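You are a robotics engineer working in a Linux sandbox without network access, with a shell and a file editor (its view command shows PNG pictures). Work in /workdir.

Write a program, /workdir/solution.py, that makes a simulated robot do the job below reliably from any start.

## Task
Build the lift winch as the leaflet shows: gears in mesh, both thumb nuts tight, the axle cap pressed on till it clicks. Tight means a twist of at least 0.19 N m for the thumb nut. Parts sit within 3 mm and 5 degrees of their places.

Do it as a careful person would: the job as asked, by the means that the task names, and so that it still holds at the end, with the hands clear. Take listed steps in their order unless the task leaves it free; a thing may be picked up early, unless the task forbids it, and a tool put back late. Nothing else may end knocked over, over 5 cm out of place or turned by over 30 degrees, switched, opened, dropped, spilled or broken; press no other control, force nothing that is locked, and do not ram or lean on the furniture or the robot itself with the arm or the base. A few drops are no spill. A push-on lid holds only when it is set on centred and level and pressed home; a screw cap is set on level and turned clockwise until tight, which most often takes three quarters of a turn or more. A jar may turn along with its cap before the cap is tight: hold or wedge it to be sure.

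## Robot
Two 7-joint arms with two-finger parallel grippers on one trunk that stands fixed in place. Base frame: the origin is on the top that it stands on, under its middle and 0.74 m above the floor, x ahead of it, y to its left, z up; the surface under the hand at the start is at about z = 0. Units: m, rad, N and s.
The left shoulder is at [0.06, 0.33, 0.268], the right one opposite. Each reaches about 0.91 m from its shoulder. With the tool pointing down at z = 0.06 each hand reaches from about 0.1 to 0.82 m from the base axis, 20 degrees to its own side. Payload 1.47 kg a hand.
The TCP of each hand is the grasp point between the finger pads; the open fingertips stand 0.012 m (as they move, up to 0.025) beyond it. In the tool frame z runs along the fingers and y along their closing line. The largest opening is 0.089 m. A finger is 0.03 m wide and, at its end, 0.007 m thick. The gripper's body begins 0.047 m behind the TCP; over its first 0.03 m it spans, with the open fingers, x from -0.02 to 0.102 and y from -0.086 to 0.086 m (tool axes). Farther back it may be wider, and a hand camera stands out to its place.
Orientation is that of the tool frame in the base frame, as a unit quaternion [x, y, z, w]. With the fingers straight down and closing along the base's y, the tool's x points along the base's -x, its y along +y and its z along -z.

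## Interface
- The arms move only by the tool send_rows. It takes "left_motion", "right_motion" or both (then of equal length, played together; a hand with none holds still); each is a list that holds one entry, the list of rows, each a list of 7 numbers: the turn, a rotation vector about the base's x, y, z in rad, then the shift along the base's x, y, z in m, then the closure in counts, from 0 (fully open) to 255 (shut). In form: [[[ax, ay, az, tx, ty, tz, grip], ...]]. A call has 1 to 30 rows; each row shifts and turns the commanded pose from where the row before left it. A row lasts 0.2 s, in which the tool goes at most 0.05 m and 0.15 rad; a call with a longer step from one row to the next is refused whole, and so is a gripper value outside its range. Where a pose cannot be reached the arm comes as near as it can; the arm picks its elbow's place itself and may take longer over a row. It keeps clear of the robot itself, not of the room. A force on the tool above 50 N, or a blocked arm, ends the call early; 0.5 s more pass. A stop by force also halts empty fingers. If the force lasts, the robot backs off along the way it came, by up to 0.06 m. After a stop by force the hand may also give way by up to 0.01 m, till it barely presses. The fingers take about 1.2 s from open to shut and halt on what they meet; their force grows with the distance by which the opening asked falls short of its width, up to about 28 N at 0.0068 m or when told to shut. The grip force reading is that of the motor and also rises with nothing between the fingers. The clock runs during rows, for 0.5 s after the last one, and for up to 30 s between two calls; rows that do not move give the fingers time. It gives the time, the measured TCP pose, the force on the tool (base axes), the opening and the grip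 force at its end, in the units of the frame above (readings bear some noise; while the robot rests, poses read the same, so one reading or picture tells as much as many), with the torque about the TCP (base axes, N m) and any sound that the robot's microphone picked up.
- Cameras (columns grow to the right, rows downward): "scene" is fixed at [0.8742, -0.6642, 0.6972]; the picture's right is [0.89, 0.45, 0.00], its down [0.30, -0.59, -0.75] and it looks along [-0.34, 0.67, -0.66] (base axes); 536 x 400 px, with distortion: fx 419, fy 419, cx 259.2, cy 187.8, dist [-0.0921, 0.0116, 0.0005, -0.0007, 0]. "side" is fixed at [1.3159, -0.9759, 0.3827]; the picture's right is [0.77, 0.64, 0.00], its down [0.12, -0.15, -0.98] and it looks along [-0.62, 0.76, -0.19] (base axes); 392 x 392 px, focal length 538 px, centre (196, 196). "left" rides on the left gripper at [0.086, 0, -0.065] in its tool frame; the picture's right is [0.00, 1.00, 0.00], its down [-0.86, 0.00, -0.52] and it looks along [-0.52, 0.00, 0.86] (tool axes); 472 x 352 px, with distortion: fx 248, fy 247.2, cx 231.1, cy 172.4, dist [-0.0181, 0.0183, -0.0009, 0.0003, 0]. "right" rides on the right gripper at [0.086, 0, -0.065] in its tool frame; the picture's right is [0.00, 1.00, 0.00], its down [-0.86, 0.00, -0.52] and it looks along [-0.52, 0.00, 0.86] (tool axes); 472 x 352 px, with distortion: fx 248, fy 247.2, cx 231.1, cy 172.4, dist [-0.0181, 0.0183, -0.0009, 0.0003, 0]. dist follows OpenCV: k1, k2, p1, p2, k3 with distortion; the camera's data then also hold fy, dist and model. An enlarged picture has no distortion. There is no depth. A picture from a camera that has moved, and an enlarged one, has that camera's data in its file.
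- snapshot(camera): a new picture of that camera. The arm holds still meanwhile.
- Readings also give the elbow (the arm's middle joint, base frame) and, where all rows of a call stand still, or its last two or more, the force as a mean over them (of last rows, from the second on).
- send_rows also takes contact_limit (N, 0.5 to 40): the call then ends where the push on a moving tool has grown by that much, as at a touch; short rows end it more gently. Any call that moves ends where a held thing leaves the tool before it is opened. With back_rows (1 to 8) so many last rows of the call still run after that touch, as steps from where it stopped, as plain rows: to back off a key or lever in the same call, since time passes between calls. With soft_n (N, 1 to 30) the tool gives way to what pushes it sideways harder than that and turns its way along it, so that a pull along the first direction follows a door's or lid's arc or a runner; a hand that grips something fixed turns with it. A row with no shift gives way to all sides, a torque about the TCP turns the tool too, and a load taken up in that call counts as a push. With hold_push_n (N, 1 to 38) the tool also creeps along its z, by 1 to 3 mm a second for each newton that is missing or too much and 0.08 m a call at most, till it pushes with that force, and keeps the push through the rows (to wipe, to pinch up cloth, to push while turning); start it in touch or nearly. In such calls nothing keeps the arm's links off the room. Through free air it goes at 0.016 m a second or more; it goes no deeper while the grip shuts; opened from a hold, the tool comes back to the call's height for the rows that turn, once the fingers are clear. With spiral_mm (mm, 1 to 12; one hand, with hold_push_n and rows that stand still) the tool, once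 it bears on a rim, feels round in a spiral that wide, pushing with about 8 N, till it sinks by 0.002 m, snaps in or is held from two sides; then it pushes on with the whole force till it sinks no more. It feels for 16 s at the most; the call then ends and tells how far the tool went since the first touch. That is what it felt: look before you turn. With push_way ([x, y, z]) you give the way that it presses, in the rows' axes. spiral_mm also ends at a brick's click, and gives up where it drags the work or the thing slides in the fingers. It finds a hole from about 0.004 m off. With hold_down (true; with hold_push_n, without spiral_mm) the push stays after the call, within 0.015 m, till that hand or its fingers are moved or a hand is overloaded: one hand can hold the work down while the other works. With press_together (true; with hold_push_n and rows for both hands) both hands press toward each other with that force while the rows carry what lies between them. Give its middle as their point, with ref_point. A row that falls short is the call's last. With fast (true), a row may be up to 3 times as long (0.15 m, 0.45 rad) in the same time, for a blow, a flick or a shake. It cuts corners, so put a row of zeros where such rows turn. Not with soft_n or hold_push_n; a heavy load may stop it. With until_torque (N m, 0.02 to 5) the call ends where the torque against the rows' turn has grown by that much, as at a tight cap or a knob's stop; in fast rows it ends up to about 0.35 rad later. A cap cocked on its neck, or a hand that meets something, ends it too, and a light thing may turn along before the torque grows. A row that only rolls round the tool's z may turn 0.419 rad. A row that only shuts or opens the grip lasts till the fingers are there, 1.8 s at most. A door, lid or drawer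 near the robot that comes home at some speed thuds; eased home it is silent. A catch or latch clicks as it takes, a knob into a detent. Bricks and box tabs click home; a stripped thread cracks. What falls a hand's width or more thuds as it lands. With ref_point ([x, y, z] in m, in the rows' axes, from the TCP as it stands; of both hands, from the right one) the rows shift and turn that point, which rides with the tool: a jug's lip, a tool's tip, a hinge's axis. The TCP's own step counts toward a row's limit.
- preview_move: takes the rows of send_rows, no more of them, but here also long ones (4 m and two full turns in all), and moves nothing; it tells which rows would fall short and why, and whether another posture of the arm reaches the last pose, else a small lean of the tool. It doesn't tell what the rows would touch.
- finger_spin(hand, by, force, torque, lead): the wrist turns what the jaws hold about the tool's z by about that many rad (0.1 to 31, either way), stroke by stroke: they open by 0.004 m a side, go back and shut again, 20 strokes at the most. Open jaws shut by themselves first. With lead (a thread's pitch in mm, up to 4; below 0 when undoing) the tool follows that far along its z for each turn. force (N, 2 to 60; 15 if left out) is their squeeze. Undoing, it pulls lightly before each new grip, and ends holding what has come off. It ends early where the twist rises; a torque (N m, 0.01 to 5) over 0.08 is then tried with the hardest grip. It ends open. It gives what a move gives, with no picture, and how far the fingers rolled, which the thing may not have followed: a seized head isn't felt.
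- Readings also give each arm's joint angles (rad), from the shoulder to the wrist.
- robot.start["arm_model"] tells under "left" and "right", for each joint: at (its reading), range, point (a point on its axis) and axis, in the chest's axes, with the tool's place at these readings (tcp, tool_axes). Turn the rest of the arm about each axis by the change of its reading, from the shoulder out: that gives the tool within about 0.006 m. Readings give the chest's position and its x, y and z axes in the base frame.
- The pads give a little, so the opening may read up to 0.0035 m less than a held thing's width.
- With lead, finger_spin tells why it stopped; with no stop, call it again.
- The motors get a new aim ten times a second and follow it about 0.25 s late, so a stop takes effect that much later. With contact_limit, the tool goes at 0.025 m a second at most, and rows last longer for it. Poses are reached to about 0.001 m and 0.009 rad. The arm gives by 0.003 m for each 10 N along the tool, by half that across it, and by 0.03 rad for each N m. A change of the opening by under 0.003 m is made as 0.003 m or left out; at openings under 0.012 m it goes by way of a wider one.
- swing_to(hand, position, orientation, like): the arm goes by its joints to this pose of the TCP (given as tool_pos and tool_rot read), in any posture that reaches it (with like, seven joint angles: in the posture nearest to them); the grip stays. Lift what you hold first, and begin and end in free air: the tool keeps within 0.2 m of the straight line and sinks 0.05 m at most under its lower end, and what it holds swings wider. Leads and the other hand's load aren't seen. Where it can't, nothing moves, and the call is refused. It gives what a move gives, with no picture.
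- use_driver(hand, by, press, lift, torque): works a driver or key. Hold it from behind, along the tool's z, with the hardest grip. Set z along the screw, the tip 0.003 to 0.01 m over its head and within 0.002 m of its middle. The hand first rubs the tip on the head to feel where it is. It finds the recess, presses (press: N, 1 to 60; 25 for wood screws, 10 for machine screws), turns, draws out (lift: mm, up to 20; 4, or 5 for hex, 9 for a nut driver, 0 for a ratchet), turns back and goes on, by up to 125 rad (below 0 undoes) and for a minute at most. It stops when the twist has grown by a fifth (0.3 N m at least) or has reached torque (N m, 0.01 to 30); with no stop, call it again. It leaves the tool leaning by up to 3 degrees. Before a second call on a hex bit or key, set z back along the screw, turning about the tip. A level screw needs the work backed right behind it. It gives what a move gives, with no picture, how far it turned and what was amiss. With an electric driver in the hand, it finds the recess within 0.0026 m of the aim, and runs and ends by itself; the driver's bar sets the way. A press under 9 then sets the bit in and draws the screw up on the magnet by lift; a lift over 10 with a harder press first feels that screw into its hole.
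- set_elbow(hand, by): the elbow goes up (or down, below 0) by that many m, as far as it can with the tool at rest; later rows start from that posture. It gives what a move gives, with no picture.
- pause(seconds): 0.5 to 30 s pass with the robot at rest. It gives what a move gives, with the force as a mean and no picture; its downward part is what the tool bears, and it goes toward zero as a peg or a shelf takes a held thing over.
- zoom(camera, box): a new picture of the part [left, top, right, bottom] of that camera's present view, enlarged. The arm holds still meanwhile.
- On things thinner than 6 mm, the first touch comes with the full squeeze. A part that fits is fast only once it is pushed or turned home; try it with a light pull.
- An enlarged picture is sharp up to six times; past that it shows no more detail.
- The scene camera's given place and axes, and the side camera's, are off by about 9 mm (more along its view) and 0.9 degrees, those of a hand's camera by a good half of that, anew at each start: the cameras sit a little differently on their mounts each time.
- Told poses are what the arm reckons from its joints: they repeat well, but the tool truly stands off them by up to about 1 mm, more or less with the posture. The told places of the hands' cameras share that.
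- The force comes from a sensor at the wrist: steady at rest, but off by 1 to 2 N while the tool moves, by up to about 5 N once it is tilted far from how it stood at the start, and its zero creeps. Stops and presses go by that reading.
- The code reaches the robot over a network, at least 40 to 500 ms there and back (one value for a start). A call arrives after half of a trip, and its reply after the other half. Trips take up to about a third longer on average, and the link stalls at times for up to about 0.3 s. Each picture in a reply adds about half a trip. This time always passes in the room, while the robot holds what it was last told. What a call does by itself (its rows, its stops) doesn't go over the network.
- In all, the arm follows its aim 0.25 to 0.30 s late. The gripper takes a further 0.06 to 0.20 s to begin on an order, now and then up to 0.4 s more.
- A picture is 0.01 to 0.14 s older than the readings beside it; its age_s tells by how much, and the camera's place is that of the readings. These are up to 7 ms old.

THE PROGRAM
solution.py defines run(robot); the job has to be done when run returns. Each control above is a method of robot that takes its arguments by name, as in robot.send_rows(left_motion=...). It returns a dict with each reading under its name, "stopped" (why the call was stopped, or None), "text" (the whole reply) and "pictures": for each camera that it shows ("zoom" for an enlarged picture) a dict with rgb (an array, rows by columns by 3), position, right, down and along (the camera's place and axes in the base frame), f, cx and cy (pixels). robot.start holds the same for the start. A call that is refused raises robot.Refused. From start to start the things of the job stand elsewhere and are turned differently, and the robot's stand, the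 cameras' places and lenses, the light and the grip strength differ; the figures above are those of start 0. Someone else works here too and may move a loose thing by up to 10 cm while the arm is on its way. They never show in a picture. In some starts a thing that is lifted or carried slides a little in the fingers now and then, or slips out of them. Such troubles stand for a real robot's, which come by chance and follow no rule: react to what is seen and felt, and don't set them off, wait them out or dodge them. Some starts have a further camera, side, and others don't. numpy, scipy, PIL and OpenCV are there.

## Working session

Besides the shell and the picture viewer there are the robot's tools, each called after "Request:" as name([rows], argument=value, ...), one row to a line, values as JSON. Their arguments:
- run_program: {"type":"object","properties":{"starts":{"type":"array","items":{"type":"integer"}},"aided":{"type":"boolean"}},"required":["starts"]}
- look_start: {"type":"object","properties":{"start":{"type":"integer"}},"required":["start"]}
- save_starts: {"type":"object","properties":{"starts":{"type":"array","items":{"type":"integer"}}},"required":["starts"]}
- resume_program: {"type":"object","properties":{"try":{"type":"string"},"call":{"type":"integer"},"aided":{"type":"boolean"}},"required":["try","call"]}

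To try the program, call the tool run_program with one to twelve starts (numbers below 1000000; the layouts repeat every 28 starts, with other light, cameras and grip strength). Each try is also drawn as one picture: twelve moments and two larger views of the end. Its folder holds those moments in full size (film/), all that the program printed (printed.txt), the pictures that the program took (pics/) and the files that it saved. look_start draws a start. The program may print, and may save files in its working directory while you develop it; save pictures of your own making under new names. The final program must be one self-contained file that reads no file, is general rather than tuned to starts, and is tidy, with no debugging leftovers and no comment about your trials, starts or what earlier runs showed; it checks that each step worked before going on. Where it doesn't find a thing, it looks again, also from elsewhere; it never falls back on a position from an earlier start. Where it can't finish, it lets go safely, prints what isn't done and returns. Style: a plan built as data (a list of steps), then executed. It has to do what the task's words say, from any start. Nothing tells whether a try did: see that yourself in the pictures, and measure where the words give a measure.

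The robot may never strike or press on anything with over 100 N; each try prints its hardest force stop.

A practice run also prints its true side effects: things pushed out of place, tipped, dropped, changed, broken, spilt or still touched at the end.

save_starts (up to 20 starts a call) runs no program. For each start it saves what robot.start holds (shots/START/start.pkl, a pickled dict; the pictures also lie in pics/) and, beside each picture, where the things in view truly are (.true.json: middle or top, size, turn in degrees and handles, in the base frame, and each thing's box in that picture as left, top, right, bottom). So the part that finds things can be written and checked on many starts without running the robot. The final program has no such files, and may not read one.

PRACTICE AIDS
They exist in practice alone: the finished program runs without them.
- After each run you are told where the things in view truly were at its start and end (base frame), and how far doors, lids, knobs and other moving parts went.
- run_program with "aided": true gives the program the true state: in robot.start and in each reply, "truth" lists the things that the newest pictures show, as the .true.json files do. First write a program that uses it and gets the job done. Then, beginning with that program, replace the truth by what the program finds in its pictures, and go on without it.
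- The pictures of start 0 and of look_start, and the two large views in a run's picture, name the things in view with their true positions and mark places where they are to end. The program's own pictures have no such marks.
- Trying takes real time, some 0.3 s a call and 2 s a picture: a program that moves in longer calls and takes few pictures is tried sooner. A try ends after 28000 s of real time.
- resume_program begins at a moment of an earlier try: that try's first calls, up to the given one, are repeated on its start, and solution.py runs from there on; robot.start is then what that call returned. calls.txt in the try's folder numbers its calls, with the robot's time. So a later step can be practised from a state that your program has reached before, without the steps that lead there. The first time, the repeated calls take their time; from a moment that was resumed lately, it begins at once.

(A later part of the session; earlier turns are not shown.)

```bash
cd /workdir && wc -l src/*.py && ls dev && cat src/g_arm.py
```

```text
   227 src/a_geometry.py
    99 src/b_parts.py
   196 src/c_fitting.py
   189 src/d_search.py
   144 src/e_chain.py
   244 src/f_world.py
   264 src/g_arm.py
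   201 src/h_grasps.py
   597 src/j_job.py
    35 src/k_plan.py
  2196 total
__pycache__
build.py
cal0.pkl
cal10.pkl
cal11.pkl
cal12.pkl
cal13.pkl
cal2.pkl
cal3.pkl
cal4.pkl
cal5.pkl
cal6.pkl
cal8.pkl
cal9.pkl
col.pkl
collect.py
corr1.pkl
devtools.py
ed.py
final.py
fing.pkl
lg
lib.py
mont.py
run_aided.py
run_dev.py
solution_dev_027.py
st.py
t_arm.py
t_arm2.py
t_big.py
t_cal.py
t_cal2.py
t_col.py
t_dim.py
t_dim2.py
t_f.py
t_fing.py
t_fing2.py
t_fing3.py
t_fing4.py
t_found.py
t_grip.py
t_hand.py
t_leaf.py
t_leaf2.py
t_lean.py
t_plan.py
t_ref.py
t_reg.py
t_s2.py
t_search.py
t_show.py
t_spots.py
t_tub.py
t_x.py
tmp.py
x_crank.py
x_entry.py
x_fing.py
x_leaf.py
x_nut.py
x_ref.py
x_spin.py
xl.py


# --------------------------------------------------------------------------------------
# Moving an arm
# --------------------------------------------------------------------------------------

TRAVEL_HEIGHT = 0.13  # over the tallest pin
HAND_BALLS = np.array([(0, 0, -0.01), (0, 0, -0.09), (0.08, 0, -0.07)]), np.array([0.055, 0.085, 0.04])


def slant(tool):
    return angle_between(tool[:3, 2], -UP)


def way_out(tool):
    """The steepest direction in which the hand can leave without moving along its closing line."""
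    return -tool[:3, 2] if slant(tool) < 6 else unit(UP - tool[:3, 1] * tool[2, 1])


class Arm:
    def __init__(self, robot, readings, world, hand):
        self.robot, self.readings, self.world, self.hand = robot, readings, world, hand
        self.side = 1 if hand == "left" else -1
        chest = pose(readings["chest position"], np.array(readings["chest axes"]).T)
        self.chain = Chain(readings["arm_model"][hand], chest, self.side)
        self.camera = Camera()
        self.lens = readings["pictures"][hand]
        self.mount = inverse(self.tool) @ View(self.lens, self.camera).told
        self.aim = self.tool  # the pose last commanded
        self.counts = 0
        self.idle_force = self.force  # as it last read in free air
        self.part, self.hold = None, None  # what it holds, and that part's pose in the tool frame
        self.width = 0  # of the part that it last closed on
        self.other = None
        self.parking = self.level_pose((0.42, self.side * 0.47, 0.3), 120)
        self.parked_balls = self.balls(next(self.chain.postures(self.parking)))

    @property
    def tool(self):
        rotation = Rotation.from_quat(self.readings[f"{self.hand}_tool_rot"])
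        return pose(self.readings[f"{self.hand}_tool_pos"], rotation.as_matrix())

    @property
    def joints(self):
        return np.array(self.readings[f"{self.hand}_joint angles"])

    @property
    def opening(self):
        return self.readings[f"{self.hand}_gripper_width"]

    @property
    def force(self):
        return np.array(self.readings[f"{self.hand}_ft_force"])

    def call(self, control, **arguments):
        try:
            reply = getattr(self.robot, control)(**arguments)
        except self.robot.Refused as refusal:
            log("REFUSED", control, refusal, self.joints, arguments.get("like"))
            raise NoWay(f"{control} was refused: {refusal}")
        self.readings.update(reply)
        if reply.get("heard"): log("HEARD", reply["heard"], control)
        if "lean" in reply.get("text", "") or "hit" in reply.get("text", "").replace("white", ""): log("LEANT", control, self.joints, [x for x in reply["text"].split(chr(10)) if "lean" in x or "hit" in x])
        self.world.cap_clicked |= any(sound in str(reply.get("heard")) for sound in ("snap", "click"))
        if self.part and ("left the tool" in (reply["stopped"] or "") or self.opening < 7 * MM):
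            name, self.part, self.aim, self.world.stale = self.part.name, None, self.tool, True
            raise Trouble(f"the {name} slipped out of the fingers")
        return reply

    def balls(self, joints):
        centres = np.vstack([self.chain.balls(joints), apply(self.chain.tool_at(joints), HAND_BALLS[0])])
        return centres, np.r_[self.chain.radii, HAND_BALLS[1]]

    def link_room(self, joints, other_balls):
        """The room between the links and the things, and between the two arms."""
        (centres, radii), (others, other_radii) = self.balls(joints), other_balls
        between = np.linalg.norm(centres[:, None] - others, axis=2) - radii[:, None] - other_radii
        links = slice(len(self.chain.radii))
        return min(between.min() - 20 * MM, self.world.room_for_balls(centres[links], radii[links]))

    def lowest(self, tool):
        """The height of the lowest point of the hand, or of the part in it."""
        heights = [apply(tool, gripper(0).corners)[:, 2].min()]
        if self.part:
            heights.append(apply(tool @ self.hold, self.part.shape.corners)[:, 2].min())
        return min(heights)

    def hand_room(self, tool):
        """The room round the hand, also over any part that stands where it is not expected."""
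        room = self.world.room(gripper(self.opening), tool, enough=min(25 * MM, self.lowest(tool) - 0.09))
        return self.world.room(self.part.shape, tool @ self.hold, enough=room) if self.part else room

    def postures(self, goal, then=None, swivel=0):
        """(cost, joints) for the goal, best first; then is a pose to go on to in a line."""
        found = []
        for joints in self.chain.postures(goal):
            path = [joints] if then is None else [joints, self.chain.solve(then, joints)]
            if path[-1] is None or self.chain.spare(path[-1]) < 0.08:
                continue
            room = min(self.link_room(each, self.other.parked_balls) for each in path)
            spare = min(self.chain.spare(each) for each in path)
            stretch = min(each[3] for each in path)
            if room > 0:
                cost = 2 * max(0, 1 - room / 0.04) + 3 * max(0, 0.5 - spare) + 2 * max(0, 1 - stretch)
                found.append((cost + 0.2 * abs(joints[2] - swivel), joints))
        return sorted(found, key=lambda entry: entry[0])

    def swing_is_clear(self, start, end, slack):
        """Whether the hand and the links stay clear; near the ends as clear as they are there."""
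        ends = [self.hand_room(self.chain.tool_at(joints)) for joints in (start, end)]
        count = int(np.abs(end - start)[:6].max() / 0.04 + abs(end - start)[6] / 0.2) + 2
        other_balls = self.other.balls(self.other.joints)
        needed = min(-slack, self.link_room(start, other_balls) - 2 * MM)
        return all(self.link_room(joints, other_balls) > needed
                   and self.hand_room(self.chain.tool_at(joints)) > min(*ends, 15 * MM) - 2 * MM
                   for joints in np.linspace(start, end, count + 1)[1:-1])

    def routes(self, end):
        yield [end]
        for height in (0.06, 0.15):
            first, last = (self.chain.solve(shift(z=height) @ self.chain.tool_at(joints), joints)
                           for joints in (self.joints, end))
            for route in ([last, end], [first, end], [first, last, end]):
                if all(joints is not None and self.chain.spare(joints) > 0.05 for joints in route):
                    yield route
        for _, middle in self.postures(self.level_pose((0.45, self.side * 0.25, 0.35), 160)):
            yield [middle, end]

    def level_pose(self, position, yaw):
        """The tool pointing down, turned by yaw the way that this arm's wrist can turn."""
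        return pose(position) @ turn("z", self.side * yaw) @ DOWN

    def travel(self, goal, then=None, swivel=0):
        """Swing through free air to the goal, with the other arm out of the way."""
        if self.world.room(gripper(self.opening), goal) < 0:
            raise NoWay(f"there is no room for the {self.hand} hand")
        if goal is not self.parking:
            self.other.park()
        for slack, (_, end) in itertools.product((0, 8 * MM), self.postures(goal, then, swivel)):
            for route in self.routes(end):
                legs = list(zip([self.joints] + route, route))
                if all(self.swing_is_clear(*leg, slack) for leg in legs):
                    with contextlib.suppress(NoWay):
                        return self.swing_along(legs, goal)
                    break
        raise NoWay(f"the {self.hand} arm finds no clear way")

    def swing_along(self, legs, goal):
        """Swing in stretches so short that the robot takes the very way that was checked."""
        stops = [joints for start, end in legs
                 for joints in np.linspace(start, end, int(np.abs(end - start).max() / 2.4) + 2)[1:]]
        for joints in stops[:-1]:
            self.swing(self.chain.tool_at(joints), joints)
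        self.swing(goal, stops[-1])

    def swing(self, goal, joints):
        stopped = self.call("swing_to", hand=self.hand, position=goal[:3, 3].tolist(), like=joints.tolist(),
                            orientation=Rotation.from_matrix(goal[:3, :3]).as_quat().tolist())["stopped"]
        self.aim, self.idle_force = self.tool if stopped else goal, self.force
        self.check(stopped)

    def check(self, stopped):
        if stopped:
            self.world.stale = True
            raise Trouble(f"the {self.hand} arm was stopped: {stopped}")

    def follow(self, poses, **options):
        """Pass through the poses, one a row. Returns why the arm was stopped, if it was."""
        rows = [[*rotation_between(start, end).tolist(), *(end - start)[:3, 3].tolist(), self.counts]
                for start, end in zip([self.aim] + poses, poses)]
        for first in range(0, len(rows), 30):
            motion = {f"{self.hand}_motion": [rows[first:first + 30]]}
            stopped = self.call("send_rows", **motion, **options)["stopped"]
            if stopped:
                self.aim = self.tool
                return stopped
        self.aim = self.tool if "hold_push_n" in options or "soft_n" in options else poses[-1]
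        return None

    def glide(self, goal, step=25 * MM, **options):
        """Go to the goal in a straight line."""
        way, spin = (goal - self.aim)[:3, 3], rotation_between(self.aim, goal)
        count = int(max(np.linalg.norm(way) / step, np.linalg.norm(spin) / 0.12)) + 1
        poses = [pose(self.aim[:3, 3] + way * share, cv2.Rodrigues(spin * share)[0] @ self.aim[:3, :3])
                 for share in np.arange(1, count + 1) / count]
        return self.follow(poses, **options)

    def glide_true(self, goal, **options):
        """Glide so that the measured pose, not the commanded one, ends at the goal."""
        lag = pose((self.aim - self.tool)[:3, 3])
        return self.glide(lag @ pose(goal[:3, 3], self.aim[:3, :3] @ self.tool[:3, :3].T @ goal[:3, :3]), **options)

    def twist(self, axis, degrees, step=5, **options):
        """Turn the tool about the z of the frame axis."""
        count = int(abs(degrees) / step) + 1
        return self.follow([axis @ turn("z", degrees * share) @ inverse(axis) @ self.aim
                            for share in np.arange(1, count + 1) / count], **options)

    def roll_wrist(self, angle):
        """Roll the hand till the last joint stands at that angle."""
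        way = np.sign(self.chain.axes[6] @ self.chain.tool[:3, 2])
        self.check(self.twist(self.aim, way * np.degrees(angle - self.joints[6]), step=15))

    def set_fingers(self, opening):
        self.counts = round(float(np.interp(opening / MM, OPENINGS, COUNTS)))
        self.follow([self.aim])

    def correct_depth(self, error):
        """The held part is lower by error than it looked, so farther along the line of sight."""
        sight = self.hold[:3, 3] - (self.mount @ self.camera.correction)[:3, 3]
        self.hold = pose(sight * error / -(self.tool[:3, :3] @ sight)[2]) @ self.hold

    def raised(self, tool, way=UP):
        """The pose from which the hand, and a part in it, can travel."""
        return pose(way * max(0, TRAVEL_HEIGHT - self.lowest(tool)) / way[2]) @ tool

    def rise(self, **options):
        goal = self.raised(self.aim, way_out(self.aim))
        if np.linalg.norm(goal - self.aim) > MM:
            self.check(self.glide(goal, **options))

    def is_parked(self):
        return np.linalg.norm((self.parking - self.tool)[:3, 3]) < 0.02

    def park(self):
        if not self.is_parked():
            self.travel(self.parking)

    def with_eye_at(self, eye, yaw):
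        """The tool pointing down and turned by yaw, with its camera at the eye."""
        return self.level_pose(eye, yaw) @ pose(-self.mount[:3, 3])

    def facing(self, target, yaw, lean, distance):
        """The tool pose whose camera looks at the target, lean degrees from straight down."""
        camera = pose(target) @ turn("z", yaw) @ DOWN @ turn("y", -lean) @ turn("z", 90) @ shift(z=-distance)
        return camera @ inverse(self.mount @ self.camera.correction)

    def blinds(self):
        return [(Volume(fingers(self.opening / MM)), self.tool)]

    def snapshot(self, camera):
        return self.call("snapshot", camera=camera)["pictures"][camera]

    def whole_view(self):
        return View(self.snapshot(self.hand), self.camera, self.blinds())

    def zoom(self, box):
        return self.call("zoom", camera=self.hand, box=[int(edge) for edge in box])["pictures"]["zoom"]

    def look(self, target, span):
        """An enlarged picture that is span high at the target."""
        local = apply(inverse(self.tool @ self.mount @ self.camera.correction), target)
        size = np.array(self.lens["rgb"].shape[1::-1])
        scale = self.lens["f"] / max(local[2], 0.03)
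        half = size / 2 * np.clip(span * scale / size[1], 1 / 6, 1)
        centre = np.clip(local[:2] * scale + (self.lens["cx"], self.lens["cy"]), half, size - half)
        return View(self.zoom([*(centre - half), *(centre + half)]), self.camera, self.blinds())

    def panorama(self):
        """The view above the fingers, enlarged three times."""
        width, height = np.array(self.lens["rgb"].shape[1::-1]) // 3
        tiles = [self.zoom([column * width, row * height, (column + 1) * width + 1, (row + 1) * height + 1])
                 for row in range(2) for column in range(3)]
        return View(stitch(tiles), self.camera, self.blinds())
```

```bash
cd /workdir && cat src/j_job.py | head -520
```

```text
# --------------------------------------------------------------------------------------
# Looking
# --------------------------------------------------------------------------------------

# Where the left camera looks the table over from, against the board, with the hand's yaw.
STATIONS = (
    (((-0.255, 0.19, 0.45), 5), ((-0.045, 0.39, 0.42), -90), ((0.155, 0.17, 0.44), 180)),
    (((-0.17, 0.33, 0.37), -40), ((0.08, 0.28, 0.37), -135), ((-0.08, 0.2, 0.42), 90),
     ((-0.03, 0.06, 0.42), 140), ((-0.14, 0.04, 0.37), 30)),
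)
CALIBRATION_VIEWS = ((250, 31, 0.27), (180, 20, 0.27), (90, 31, 0.27), (20, 45, 0.29), (20, 12, 0.27),
                     (135, 31, 0.28), (300, 31, 0.28), (55, 25, 0.28), (215, 25, 0.3))  # yaw, lean, distance


class Eyes:
    """Keeps the world up to date with the arms' cameras."""

    def __init__(self, world, arms):
        self.world, self.arms = world, arms

    def first_look(self):
        """Find the large things, moving nothing but the wrists."""
        world, near = self.world, []
        scene = [View(self.arms[0].snapshot("scene"), Camera())]
        for arm in self.arms:
            near.append(arm.whole_view())
            arm.roll_wrist(arm.joints[6] - np.copysign(np.pi, arm.joints[6]))
            near.append(arm.whole_view())
        for thing, ahead in ((world.board, 0.5), (world.leaflet, 0.3)):
            thing.frame = shift(ahead)
            thing.frame, score = world.track(thing, scene, 0.25, range(-36, 37, 3), 12 * MM)
            log("scene", thing.name, score, thing.frame)
            frame, score = world.track(thing, near, 0.06, range(-9, 10, 3), 6 * MM)
            log("near", thing.name, score, frame, views=near, items=[(thing.shape, frame)])
            thing.frame = frame if score > 0.15 else thing.frame
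        for views in (scene, near):
            found = []
            for along in (-0.2, 0, 0.2):
                world.base.frame = world.board.frame @ shift(0, along, BOARD_TOP)
                found.append(world.track(world.base, views, 0.16, range(0, 360, 6), 6 * MM))
            world.base.frame = best_of(found)[0]
            world.base.frame, score = world.track(world.base, near, 0.03, (0, 180), 5 * MM)
            log("near base", score, world.base.frame)
            if score > 0.2:
                return
        raise Trouble("the base is not in sight")

    def calibrate(self, arm):
        """Find how the hand's camera sits, from views of the base and of the hand's own fingers."""
        base, views, anchors = self.world.base, [], []
        arm.set_fingers(40 * MM)
        for yaw, lean, distance in CALIBRATION_VIEWS:
            try:
                arm.travel(arm.facing(base.middle, arm.side * yaw, lean, distance))
            except NoWay:
                log("no calibration view", yaw, lean)
                continue
            views.append(arm.look(base.middle, 0.2))
            if len(views) in (2, 3):
                view = arm.look(apply(arm.tool, (0, 0, 5 * MM)), 0.06)
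                view.blinds = []
                anchors.append((jaws(arm.opening), arm.tool, view))
            if len(views) == 5:
                break
        if len(views) < 4:
            raise Trouble(f"the {arm.hand} camera cannot get round the base")
        frame, _ = fit(BASE, base.frame, views, (14, 10, 7, 5, 3, 1.5, 0.7), camera=arm.camera)
        frame, _ = best_of(fit(BASE, frame @ turn("z", yaw), views) for yaw in (0, 180))
        frame, _ = fit(BASE, frame, views, (4, 3, 2, 1, 0.6), camera=arm.camera, anchors=anchors)
        scores = [fit(BASE, frame, [view], (0.6,), leeway=(0.01, 0.01))[1] for view in views]
        log("calibrated", arm.hand, np.array(scores), frame, arm.camera.correction, [round(fit(*a[:2], [a[2]], (0.6,), leeway=(0.01, 0.01))[1], 2) for a in anchors])
        if min(scores) < 0.25:
            arm.camera.correction = np.eye(4)
            base.frame, _ = self.world.track(base, [arm.whole_view()], 0.12, range(0, 360, 5), 6 * MM)
            raise Trouble(f"the {arm.hand} camera's views of the base do not agree")
        base.frame = frame

    def survey(self):
        """Look the table over; from further places too, if a part does not turn up."""
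        world, views = self.world, []
        parts = [part for part in world.loose() if all(arm.part is not part for arm in self.arms)]
        for stations, least in zip(STATIONS, (0.75 * SURE, DOUBTFUL)):
            for arm in sorted(self.arms, key=Arm.is_parked):
                for (x, y, z), yaw in stations:
                    try:
                        arm.travel(arm.with_eye_at(apply(world.board.frame, (x, arm.side * y, z)), yaw))
                    except NoWay:
                        log("no station", arm.hand, x, y)
                        continue
                    views.append(arm.panorama())
            world.find_fixtures(views)
            world.align(views)
            if world.tub.frame is None:
                world.find_tub(views)
            world.find_clear_spots(views)
            world.find_parts(views, parts, least)
            log("surveyed", views=views, items=[(thing.shape, thing.frame) for thing in world.things()])
            missing = [part for part in parts if part.frame is None]
            for part in missing:
                part.not_at.clear()
            if not missing:
                break
        world.stale = False

    def nearest_first(self, part):
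        return sorted(self.arms, key=lambda arm: 0.06 * arm.is_parked() - arm.side * part.middle[1])

    def close_views(self, arm, part):
        """Views of the part, each from another side than the ones before."""
        yaws, taken = list(range(10, 360, 30)), []

        def awkwardness(yaw):
            eye = (arm.facing(part.middle, yaw, 35, 0.24) @ arm.mount)[:3, 3]
            likeness = sum(ramp(abs(wrap(yaw - other)), 95, 20) for other in taken)
            return (abs(wrap(yaw - heading(-arm.tool[:3, 0]))) / 200 + 2 * likeness
                    + 4 * self.world.hidden_share(part, eye))

        while yaws:
            yaw = min(yaws, key=awkwardness)
            yaws.remove(yaw)
            for lean, distance in ((35, 0.24), (45, 0.29), (25, 0.28)):
                try:
                    arm.travel(arm.facing(part.middle, yaw, lean, distance))
                except NoWay:
                    continue
                taken.append(yaw)
                yield arm.look(part.middle, 0.07 + 1.3 * part.shape.radius)
                break

    def inspect(self, part):
        """Look closely at a part that is not fitted yet, and fix its pose. Returns the arm that looked."""
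        frame, score = None, 0.0
        for arm in self.nearest_first(part):
            views = []
            for view in self.close_views(arm, part):
                views.append(view)
                if len(views) >= 2:
                    frame, score = self.world.close_fit(part, views)
                    if len(views) == 4 or score > SURE and (len(views) == 3 or part.kind.tilt(frame) < 30):
                        break
            if len(views) >= 2:
                break
        log("inspected", part.name, arm.hand, score, frame, part.frame, views=views, items=[(part.shape, frame)])
        if score < DOUBTFUL + 0.04:
            part.not_at.append(apply(part.frame, part.shape.core.mean(0)))
            part.frame, self.world.stale = None, True
            raise Trouble(f"the {part.name} is not where it was seen")
        part.frame = frame
        return arm

    def read_turn(self, part):
        """Fix how a fitted part is turned on its pin."""
        views = itertools.chain(*(self.close_views(arm, part) for arm in self.nearest_first(part)))
        views, blinds = list(itertools.islice(views, 2)), self.world.blinds([part])
        frame, score = best_of(fit(part.shape, part.frame @ turn("z", roll), views, (2, 1, 0.6), blinds,
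                                   (2, (0.01, 0.01, 10))) for roll in range(0, part.kind.period, 10))
        log("turn read", score, inverse(self.world.base.frame) @ frame, views=views, items=[(part.shape, frame, blinds)])
        part.seat = part.seat @ turn("z", heading((inverse(part.frame) @ frame)[:3, 0]))
        self.world.place_base(self.world.base.frame)

    def last_look(self, arm, part):
        """How the part stands against its known pose, seen from just above it."""
        view = arm.look(part.middle, 0.04 + 2 * part.shape.radius)
        plain = Thing(part.name, part.shape, "any")
        frame, score = refine(plain, part.frame, [view], 2 * MM, self.world.blinds([part]), leeway=((2, 2, 0.2), 0.01))
        log("last look", score, inverse(part.frame) @ frame, views=[view], items=[(part.shape, frame)])
        if score < 0.16 and view.shows(apply(frame, part.shape.core), self.world.blinds([part])).mean() > 0.5:
            raise Trouble(f"the {part.name} is no longer under the hand")
        return frame @ inverse(part.frame) if score > 0.3 else np.eye(4)

    def sight_held_part(self, arm):
        """Fix the held part's pose in the hand; it may have slid or turned between the pads."""
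        part, tool = Thing(arm.part.name, arm.part.shape, "any"), arm.tool
        frame = tool @ arm.hold
        view = arm.look(apply(frame, part.shape.middle / 2), 0.045 + 2 * part.shape.radius)
        view.blinds.append((Volume(fingers(arm.opening / MM - 2.5)), tool @ shift(z=-2.2 * MM)))
        held, score = refine(part, frame, [view], 2 * MM, leeway=((3, 1, 1), (0.05, 3, 5)), axes=tool[:3, :3])
        middle = pose(apply(frame, part.shape.middle))
        frames = [middle @ turn(tool[:3, 1], pitch) @ inverse(middle) @ frame for pitch in range(-40, 41, 10)]
        offsets = lattice(20 * MM, 1.5 * MM)[:, (0, 2, 1)] @ tool[:3, :3].T
        slid, slid_score = locate(part, frames, offsets, [view], 1.5 * MM, tries=6,
                                  leeway=((8, 1, 8), (0.05, 10, 5)), axes=tool[:3, :3])
        log("in hand", score, inverse(tool) @ held @ inverse(arm.hold), slid_score, inverse(tool) @ slid @ inverse(arm.hold), views=[view], items=[(part.shape, held), (part.shape, slid)])
        moved = np.linalg.norm((slid - frame)[:3, 3]) / (30 * MM) + angle_between(slid[:3, 2], frame[:3, 2]) / 45
        arm.hold = inverse(tool) @ (slid if slid_score > (1.3 + 0.5 * moved ** 2) * score else held)

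    def sight_base(self, arm):
        """Fix the base's pose as this hand sees it from here."""
        base = self.world.base
        view = arm.look(base.middle, 0.16)
        blinds = self.world.blinds([base]) + ([(arm.part.shape.bulk, arm.tool @ arm.hold)] if arm.part else [])
        frame, score = fit(BASE, base.frame, [view], (4, 2, 1, 0.6), blinds, ((10, 10, 1), (0.01, 0.01, 5)))
        log("base", score, inverse(base.frame) @ frame, views=[view], items=[(BASE, frame, blinds)])
        if score < 0.22:
            self.world.stale = True
            raise Trouble("the base is not where it was")
        self.world.place_base(frame)

    def gauge(self, arm, part, seat):
        """The pose on the base of a part that is somewhere up its pin from the seat, and a score."""
        base = self.world.base.frame
        view = arm.look(apply(base @ seat, part.shape.middle), 0.05 + 2 * part.shape.radius)
        frames = [base @ seat @ turn("z", roll) for roll in np.arange(0, part.kind.period % 360 or 1, 10)]
        blinds = self.world.blinds([part]) + ([(arm.part.shape.bulk, arm.tool @ arm.hold)] if arm.part else [])
        frame, score = locate(Thing(part.name, part.shape, "any"), frames, np.outer(range(-2, 25), base[:3, 2] * MM),
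                              [view], 1.2 * MM, blinds, tries=5, leeway=((0.3, 0.3, 3), (0.01, 0.01, 10)))
        log("gauged", part.name, score, inverse(base) @ frame, views=[view], items=[(part.shape, frame, blinds)])
        return inverse(base) @ frame, score


# --------------------------------------------------------------------------------------
# Handling the parts
# --------------------------------------------------------------------------------------

NUT_PITCH, NUT_TORQUE = 1 * MM, 0.28  # the job asks for 0.19 N m at the least


@dataclass
class Step:
    action: str  # the Job method that does it
    subject: str
    pins: tuple = ()
    seat: float = 0  # the height of the part's underside over the base's when the step is done, in mm
    meets: float = 0  # the height at which the part has to find its way, if not the pin's tip
    holes: tuple = (0,)  # the places along the part that have to find it
    wiggle: tuple = ()  # the turns to try in order, where teeth or a square have to match
    pointing: float = 0  # its turn against the base
    square_of: str = ""  # the part on whose square it goes

    def __str__(self):
        return f"{self.action.replace('_', ' ')}: {self.subject}" + f" ({', '.join(self.pins)})" * bool(self.pins)

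    @property
    def top(self):
        return max(PINS[pin][1] for pin in self.pins)

    @property
    def place(self):
        """The part's pose on the base."""
        return shift(np.mean([PINS[pin][0] for pin in self.pins]) * MM, 0, self.seat * MM) @ turn("z", self.pointing)

    def is_met_by(self, kind, frame):
        """Whether a part at this pose on the base is in its place."""
        off = inverse(self.place) @ frame
        turned = kind.period == 360 and abs(heading(off[:3, 0])) > 4
        return np.abs(off[:3, 3]).max() < 3 * MM and angle_between(off[:3, 2], UP) < 8 and not turned


class Hunch:
    """Guesses at how far a held part's true way onto its pins lies from the aimed pose."""

    CAPTURE = 1.15 * MM

    def __init__(self, aimed, tool, holes):
        random = np.random.default_rng(0)
        spin = np.degrees(0.45 / max(holes)) if len(holes) > 1 else 0
        errors = random.standard_t(4, (900, 3)) * (1.1 * MM, 0.7 * MM, spin)
        errors[0] = 0
        level = tip_over(tool[:3, 2], -UP)[:3, :3] @ tool[:3, :3]
        centre = pose(aimed[:3, 3])
        self.changes = [pose(level @ (x, y, 0)) @ centre @ turn("z", yaw) @ inverse(centre) for x, y, yaw in errors]
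        self.holes = np.outer(holes, (MM, 0, 0))
        self.places = np.array([apply(change @ aimed, self.holes)[:, :2] for change in self.changes])
        self.weights = np.ones(len(errors))

    def enters(self, places):
        off = np.linalg.norm(self.places - places, axis=2).max(1)
        return 1 / (1 + (off / self.CAPTURE) ** 6)

    def best(self):
        return self.changes[np.argmax([self.enters(places) @ self.weights for places in self.places])]

    def missed(self, frame):
        self.weights *= 1 - 0.92 * self.enters(apply(frame, self.holes)[:, :2])


class Job:
    ATTEMPTS = 10

    def __init__(self, robot):
        self.world, self.readings = World(), dict(robot.start)
        self.arms = [Arm(robot, self.readings, self.world, hand) for hand in ("right", "left")]
        self.arms[0].other, self.arms[1].other = self.arms[1], self.arms[0]
        self.eyes = Eyes(self.world, self.arms)

    def carry_out(self, step):
        """Do the step, again after any trouble. Returns whether it worked."""
        for attempt in range(self.ATTEMPTS):
            try:
                if attempt:
                    self.recover()
                getattr(self, step.action)(step)
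                self.world.bumps.clear()
                return True
            except Trouble as trouble:
                print(f"{step}: {trouble}")
                log("TROUBLE", trouble)
                if isinstance(trouble, Hopeless):
                    break
        return False

    def recover(self, look=True):
        """Get both hands empty and up, and the world up to date."""
        for arm in self.arms:
            if not arm.part and arm.counts == COUNTS[0]:
                arm.set_fingers(arm.width + RELEASE_PLAY)
            try:
                arm.rise(contact_limit=12)
            except Trouble:
                if not arm.part:
                    raise
                self.let_go(arm)
        if look and self.world.stale:
            self.eyes.survey()
        for arm in self.arms:
            if arm.part:
                self.set_down(arm)

    def withdraw(self):
        """Let go of anything still held and take the hands away from the work."""
        for attempt in range(4):
            try:
                for arm in self.arms:
                    if arm.part and attempt >= 2:
                        arm.glide(shift(z=-arm.lowest(arm.aim)) @ arm.aim, contact_limit=3)
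                        self.let_go(arm)
                self.recover(look=False)
                for arm in self.arms:
                    arm.park()
                return
            except Trouble as trouble:
                print(f"withdrawing: {trouble}")

    # The steps of the plan

    def find(self, _):
        self.eyes.first_look()

    def calibrate(self, step):
        self.eyes.calibrate(next(arm for arm in self.arms if arm.hand in step.subject))

    def survey(self, _):
        self.eyes.survey()

    def fit(self, step):
        """Bring the part onto its pins and down to its seat."""
        world, part, place = self.world, self.choose(step), step.place
        for shaft in (shaft for shaft in world.fitted() if shaft.name == step.square_of):
            self.eyes.read_turn(shaft)
            place = place @ turn("z", wrap(heading(shaft.seat[:3, 0]) - step.pointing, 90))
        for _ in range(5):
            arm = self.eyes.inspect(part)
            if step.is_met_by(part.kind, inverse(world.base.frame) @ part.frame):
                return self.book(part, step, inverse(world.base.frame) @ part.frame)
            sweep = (*step.wiggle, *heading((inverse(place) @ step.place)[:3, 0]) * np.array([0.5, 1]))
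            transfer = self.plan(arm, lambda each: plan_transfer(each, part, world.base.frame @ place, sweep))
            if transfer:
                break
            self.relocate(arm, part)
        else:
            raise Trouble(f"the {part.name} cannot be brought into a pose to take it from")
        arm, seat = transfer.arm, inverse(world.base.frame) @ transfer.goal
        self.pick(part, transfer)
        self.thread(arm, step, seat)
        felt = self.bring_home(arm, step)
        if felt and step.square_of:
            arm.twist(arm.aim @ arm.hold, wrap(step.pointing - heading(self.held_pose(arm)[:3, 0])), until_torque=0.2)
        reached = self.held_pose(arm)
        log("reached", felt, reached)
        self.let_go(arm)
        part.frame = world.base.frame @ step.place @ turn("z", heading(reached[:3, 0]) - step.pointing)
        self.eyes.sight_base(arm)
        seen, score = self.eyes.gauge(arm, part, inverse(world.base.frame) @ part.frame)
        if not (felt and score > 0.25 and step.is_met_by(part.kind, seen)):
            part.frame = world.base.frame @ seen
            self.eyes.inspect(part)
            seen = inverse(world.base.frame) @ part.frame
            if not step.is_met_by(part.kind, seen):
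                raise Trouble(f"the {part.name} has not gone home")
        self.book(part, step, seen)

    def tighten(self, step):
        """Spin the nut down its stud till the twist rises."""
        nut = self.fitted_at(step)
        centred = [grasp for grasp in grasps(nut.kind, 0) if abs(grasp.tool[0, 3]) < 0.1 * MM]
        arm, stance = self.go_over(nut, step, min(centred, key=lambda grasp: grasp.cost))
        nut.seat = self.eyes.gauge(arm, nut, step.place)[0]
        to_go = nut.seat[2, 3] - step.seat * MM
        arm.roll_wrist(np.copysign(np.pi / 2, arm.joints[6]))  # so that half-turn strokes stay off its limits
        for _ in range(8):
            goal = self.world.base.frame @ shift(z=max(0, to_go)) @ stance
            upright = tip_over(arm.tool[:3, 2], goal[:3, 2]) @ arm.tool
            arm.check(arm.glide_true(pose(goal[:3, 3], upright[:3, :3]), contact_limit=5))
            reply = arm.call("finger_spin", hand=arm.hand, by=12.5, force=20, torque=NUT_TORQUE, lead=NUT_PITCH / MM)
            arm.aim, stopped = arm.tool, reply["stopped"]
            to_go -= reply.get("fingers rolled", 0) / (2 * np.pi) * NUT_PITCH
            log("spun", stopped, to_go, reply.get("fingers rolled"), arm.force, arm.joints, inverse(self.world.base.frame @ stance) @ arm.tool, reply["text"][-200:])
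            if stopped:
                break
        arm.set_fingers(arm.width + APPROACH_PLAY)
        arm.rise()
        self.eyes.sight_base(arm)
        seen, _ = self.eyes.gauge(arm, nut, step.place)
        if "torque" not in (stopped or "") or not step.is_met_by(nut.kind, seen):
            raise Trouble(f"the nut is not tight on the plate ({stopped})")
        self.book(nut, step, seen)

    def press(self, step):
        """Press the cap home with the shut fingers' tips."""
        cap = self.fitted_at(step)
        tips = shift(z=cap.kind.height * MM) @ DOWN @ shift(z=-fingertip(0))
        arm, stance = self.go_over(cap, step, Grasp(np.eye(4), tips, 0, tuple(range(0, 360, 15)), 0))
        arm.set_fingers(0)
        arm.glide_true(self.world.base.frame @ stance, contact_limit=3)
        log("on cap", inverse(self.world.base.frame @ stance) @ arm.tool, arm.force)
        for force in (15, 28, 38, 38):
            sideways = (arm.force - arm.idle_force) * (1, 1, 0) * 0.2 * MM
            arm.follow([pose(sideways * share) @ arm.aim for share in np.linspace(0, 1, 15)], hold_push_n=force)
            log("pressed", force, inverse(self.world.base.frame @ stance) @ arm.tool, arm.force)
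            if self.world.cap_clicked:
                break
        arm.rise()
        arm.set_fingers(50 * MM)
        self.eyes.sight_base(arm)
        seen, _ = self.eyes.gauge(arm, cap, step.place)
        if not (self.world.cap_clicked and step.is_met_by(cap.kind, seen)):
            raise Trouble("the cap has not clicked home")
        self.book(cap, step, seen)

    # Their parts

    def choose(self, step):
        """The loose part to use for the step."""
        parts = [part for part in self.world.loose() if part.name == step.subject]
        if all(part.frame is None for part in parts):
            self.eyes.survey()
        parts = [part for part in parts if part.frame is not None]
        if not parts:
            raise Hopeless(f"the {step.subject} is nowhere to be seen")
        place = (self.world.base.frame @ step.place)[:3, 3]
        return min(parts, key=lambda part: np.linalg.norm(part.middle - place))

    def fitted_at(self, step):
        return min((part for part in self.world.fitted() if part.name == step.subject),
                   key=lambda part: np.linalg.norm((part.seat - step.place)[:3, 3]))

    def book(self, part, step, seen):
        part.seat = step.place @ turn("z", heading(seen[:3, 0]) - step.pointing)
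        self.world.place_base(self.world.base.frame)

    def plan(self, arm, planner):
        """The planner's result for this arm, or for the other one if that is clearly better."""
        first = planner(arm)
        second = planner(arm.other) if first is None or first.cost > 2 else None
        return second if second and (first is None or second.cost < first.cost - 1) else first

    def relocate(self, arm, part):
        """Stand the part up on a clear spot, or else clear away what keeps the hand from it."""
        transfer = self.plan(arm, lambda each: plan_handling(each, part))
        if transfer is None and self.world.bumps:
            return self.world.bumps.clear()
        if transfer is None:
            others = [other for other in self.world.loose() if other is not part and other.frame is not None]
            other = min(others, key=lambda other: np.linalg.norm(other.middle - part.middle), default=None)
            if other and np.linalg.norm(other.middle - part.middle) < other.shape.radius + 0.08:
                part, arm = other, self.eyes.inspect(other)
                transfer = self.plan(arm, lambda each: plan_handling(each, part))
        if transfer is None:
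            raise Hopeless(f"the hands cannot get at the {part.name}")
        self.pick(part, transfer)
        self.set_down(transfer.arm)

    def pick(self, part, transfer):
        arm, tool, width = transfer.arm, transfer.pick, transfer.grasp.width
        log("plan", part.name, arm.hand, transfer.cost, width, transfer.grasp.tool, tool, transfer.goal)
        way, planned = way_out(tool), inverse(tool) @ part.frame
        arm.set_fingers(width + APPROACH_PLAY)
        arm.travel(arm.raised(tool, way), tool)
        over = apply(part.frame, part.shape.corners)[:, 2].max() + 25 * MM - arm.lowest(tool)
        arm.check(arm.glide(pose(way * min(over, arm.lowest(arm.aim) - arm.lowest(tool)) / way[2]) @ tool, contact_limit=6))
        change = self.eyes.last_look(arm, part)
        part.frame, tool = change @ part.frame, change @ tool
        for rest in (6 * MM, 0):
            if arm.glide_true(pose(way * rest) @ tool, contact_limit=4):
                if (arm.tool - tool)[:3, 3] @ way > 2.5 * MM:
                    self.world.bumps.append(Thing("bump", under_fingers(arm.opening), "any", frame=arm.tool))
                    arm.check("a finger met something")
                arm.glide(pose(way * 0.7 * MM) @ arm.aim)
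                break
        hold = inverse(arm.tool) @ part.frame
        hold[:3, :3], hold[1, 3] = planned[:3, :3], planned[1, 3]
        arm.width = width
        arm.set_fingers(0)
        log("gripped", part.name, arm.opening, width, inverse(tool) @ arm.tool, arm.force)
        if not width - 4.5 * MM < arm.opening < width + 2 * MM:
            arm.set_fingers(width + APPROACH_PLAY)
            raise Trouble(f"the fingers did not close on the {part.name}")
        arm.part, arm.hold, part.frame, part.not_at = part, hold, None, []
        self.world.cap_clicked = False
        arm.check(arm.glide(pose(way * 25 * MM) @ arm.aim, contact_limit=12))
        arm.rise()

    def set_down(self, arm):
        self.eyes.sight_held_part(arm)
        tool = plan_landing(arm)
        if tool is None:
            raise Trouble(f"there is no place to set the {arm.part.name} down")
        log("landing", tool, tool @ arm.hold)
        self.world.clear_spots.sort(key=lambda spot: np.linalg.norm((spot - (tool @ arm.hold)[:3, 3])[:2]) < 0.03)
        arm.travel(arm.raised(tool, way_out(tool)), tool)
        arm.glide_true(pose(-way_out(tool) * 8 * MM) @ tool, contact_limit=3)
        log("landed", inverse(tool) @ arm.tool, arm.force)
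        self.let_go(arm)

    def let_go(self, arm):
        arm.part.frame, arm.part = arm.tool @ arm.hold, None
        arm.set_fingers(arm.width + RELEASE_PLAY + MM)
        arm.rise()
```

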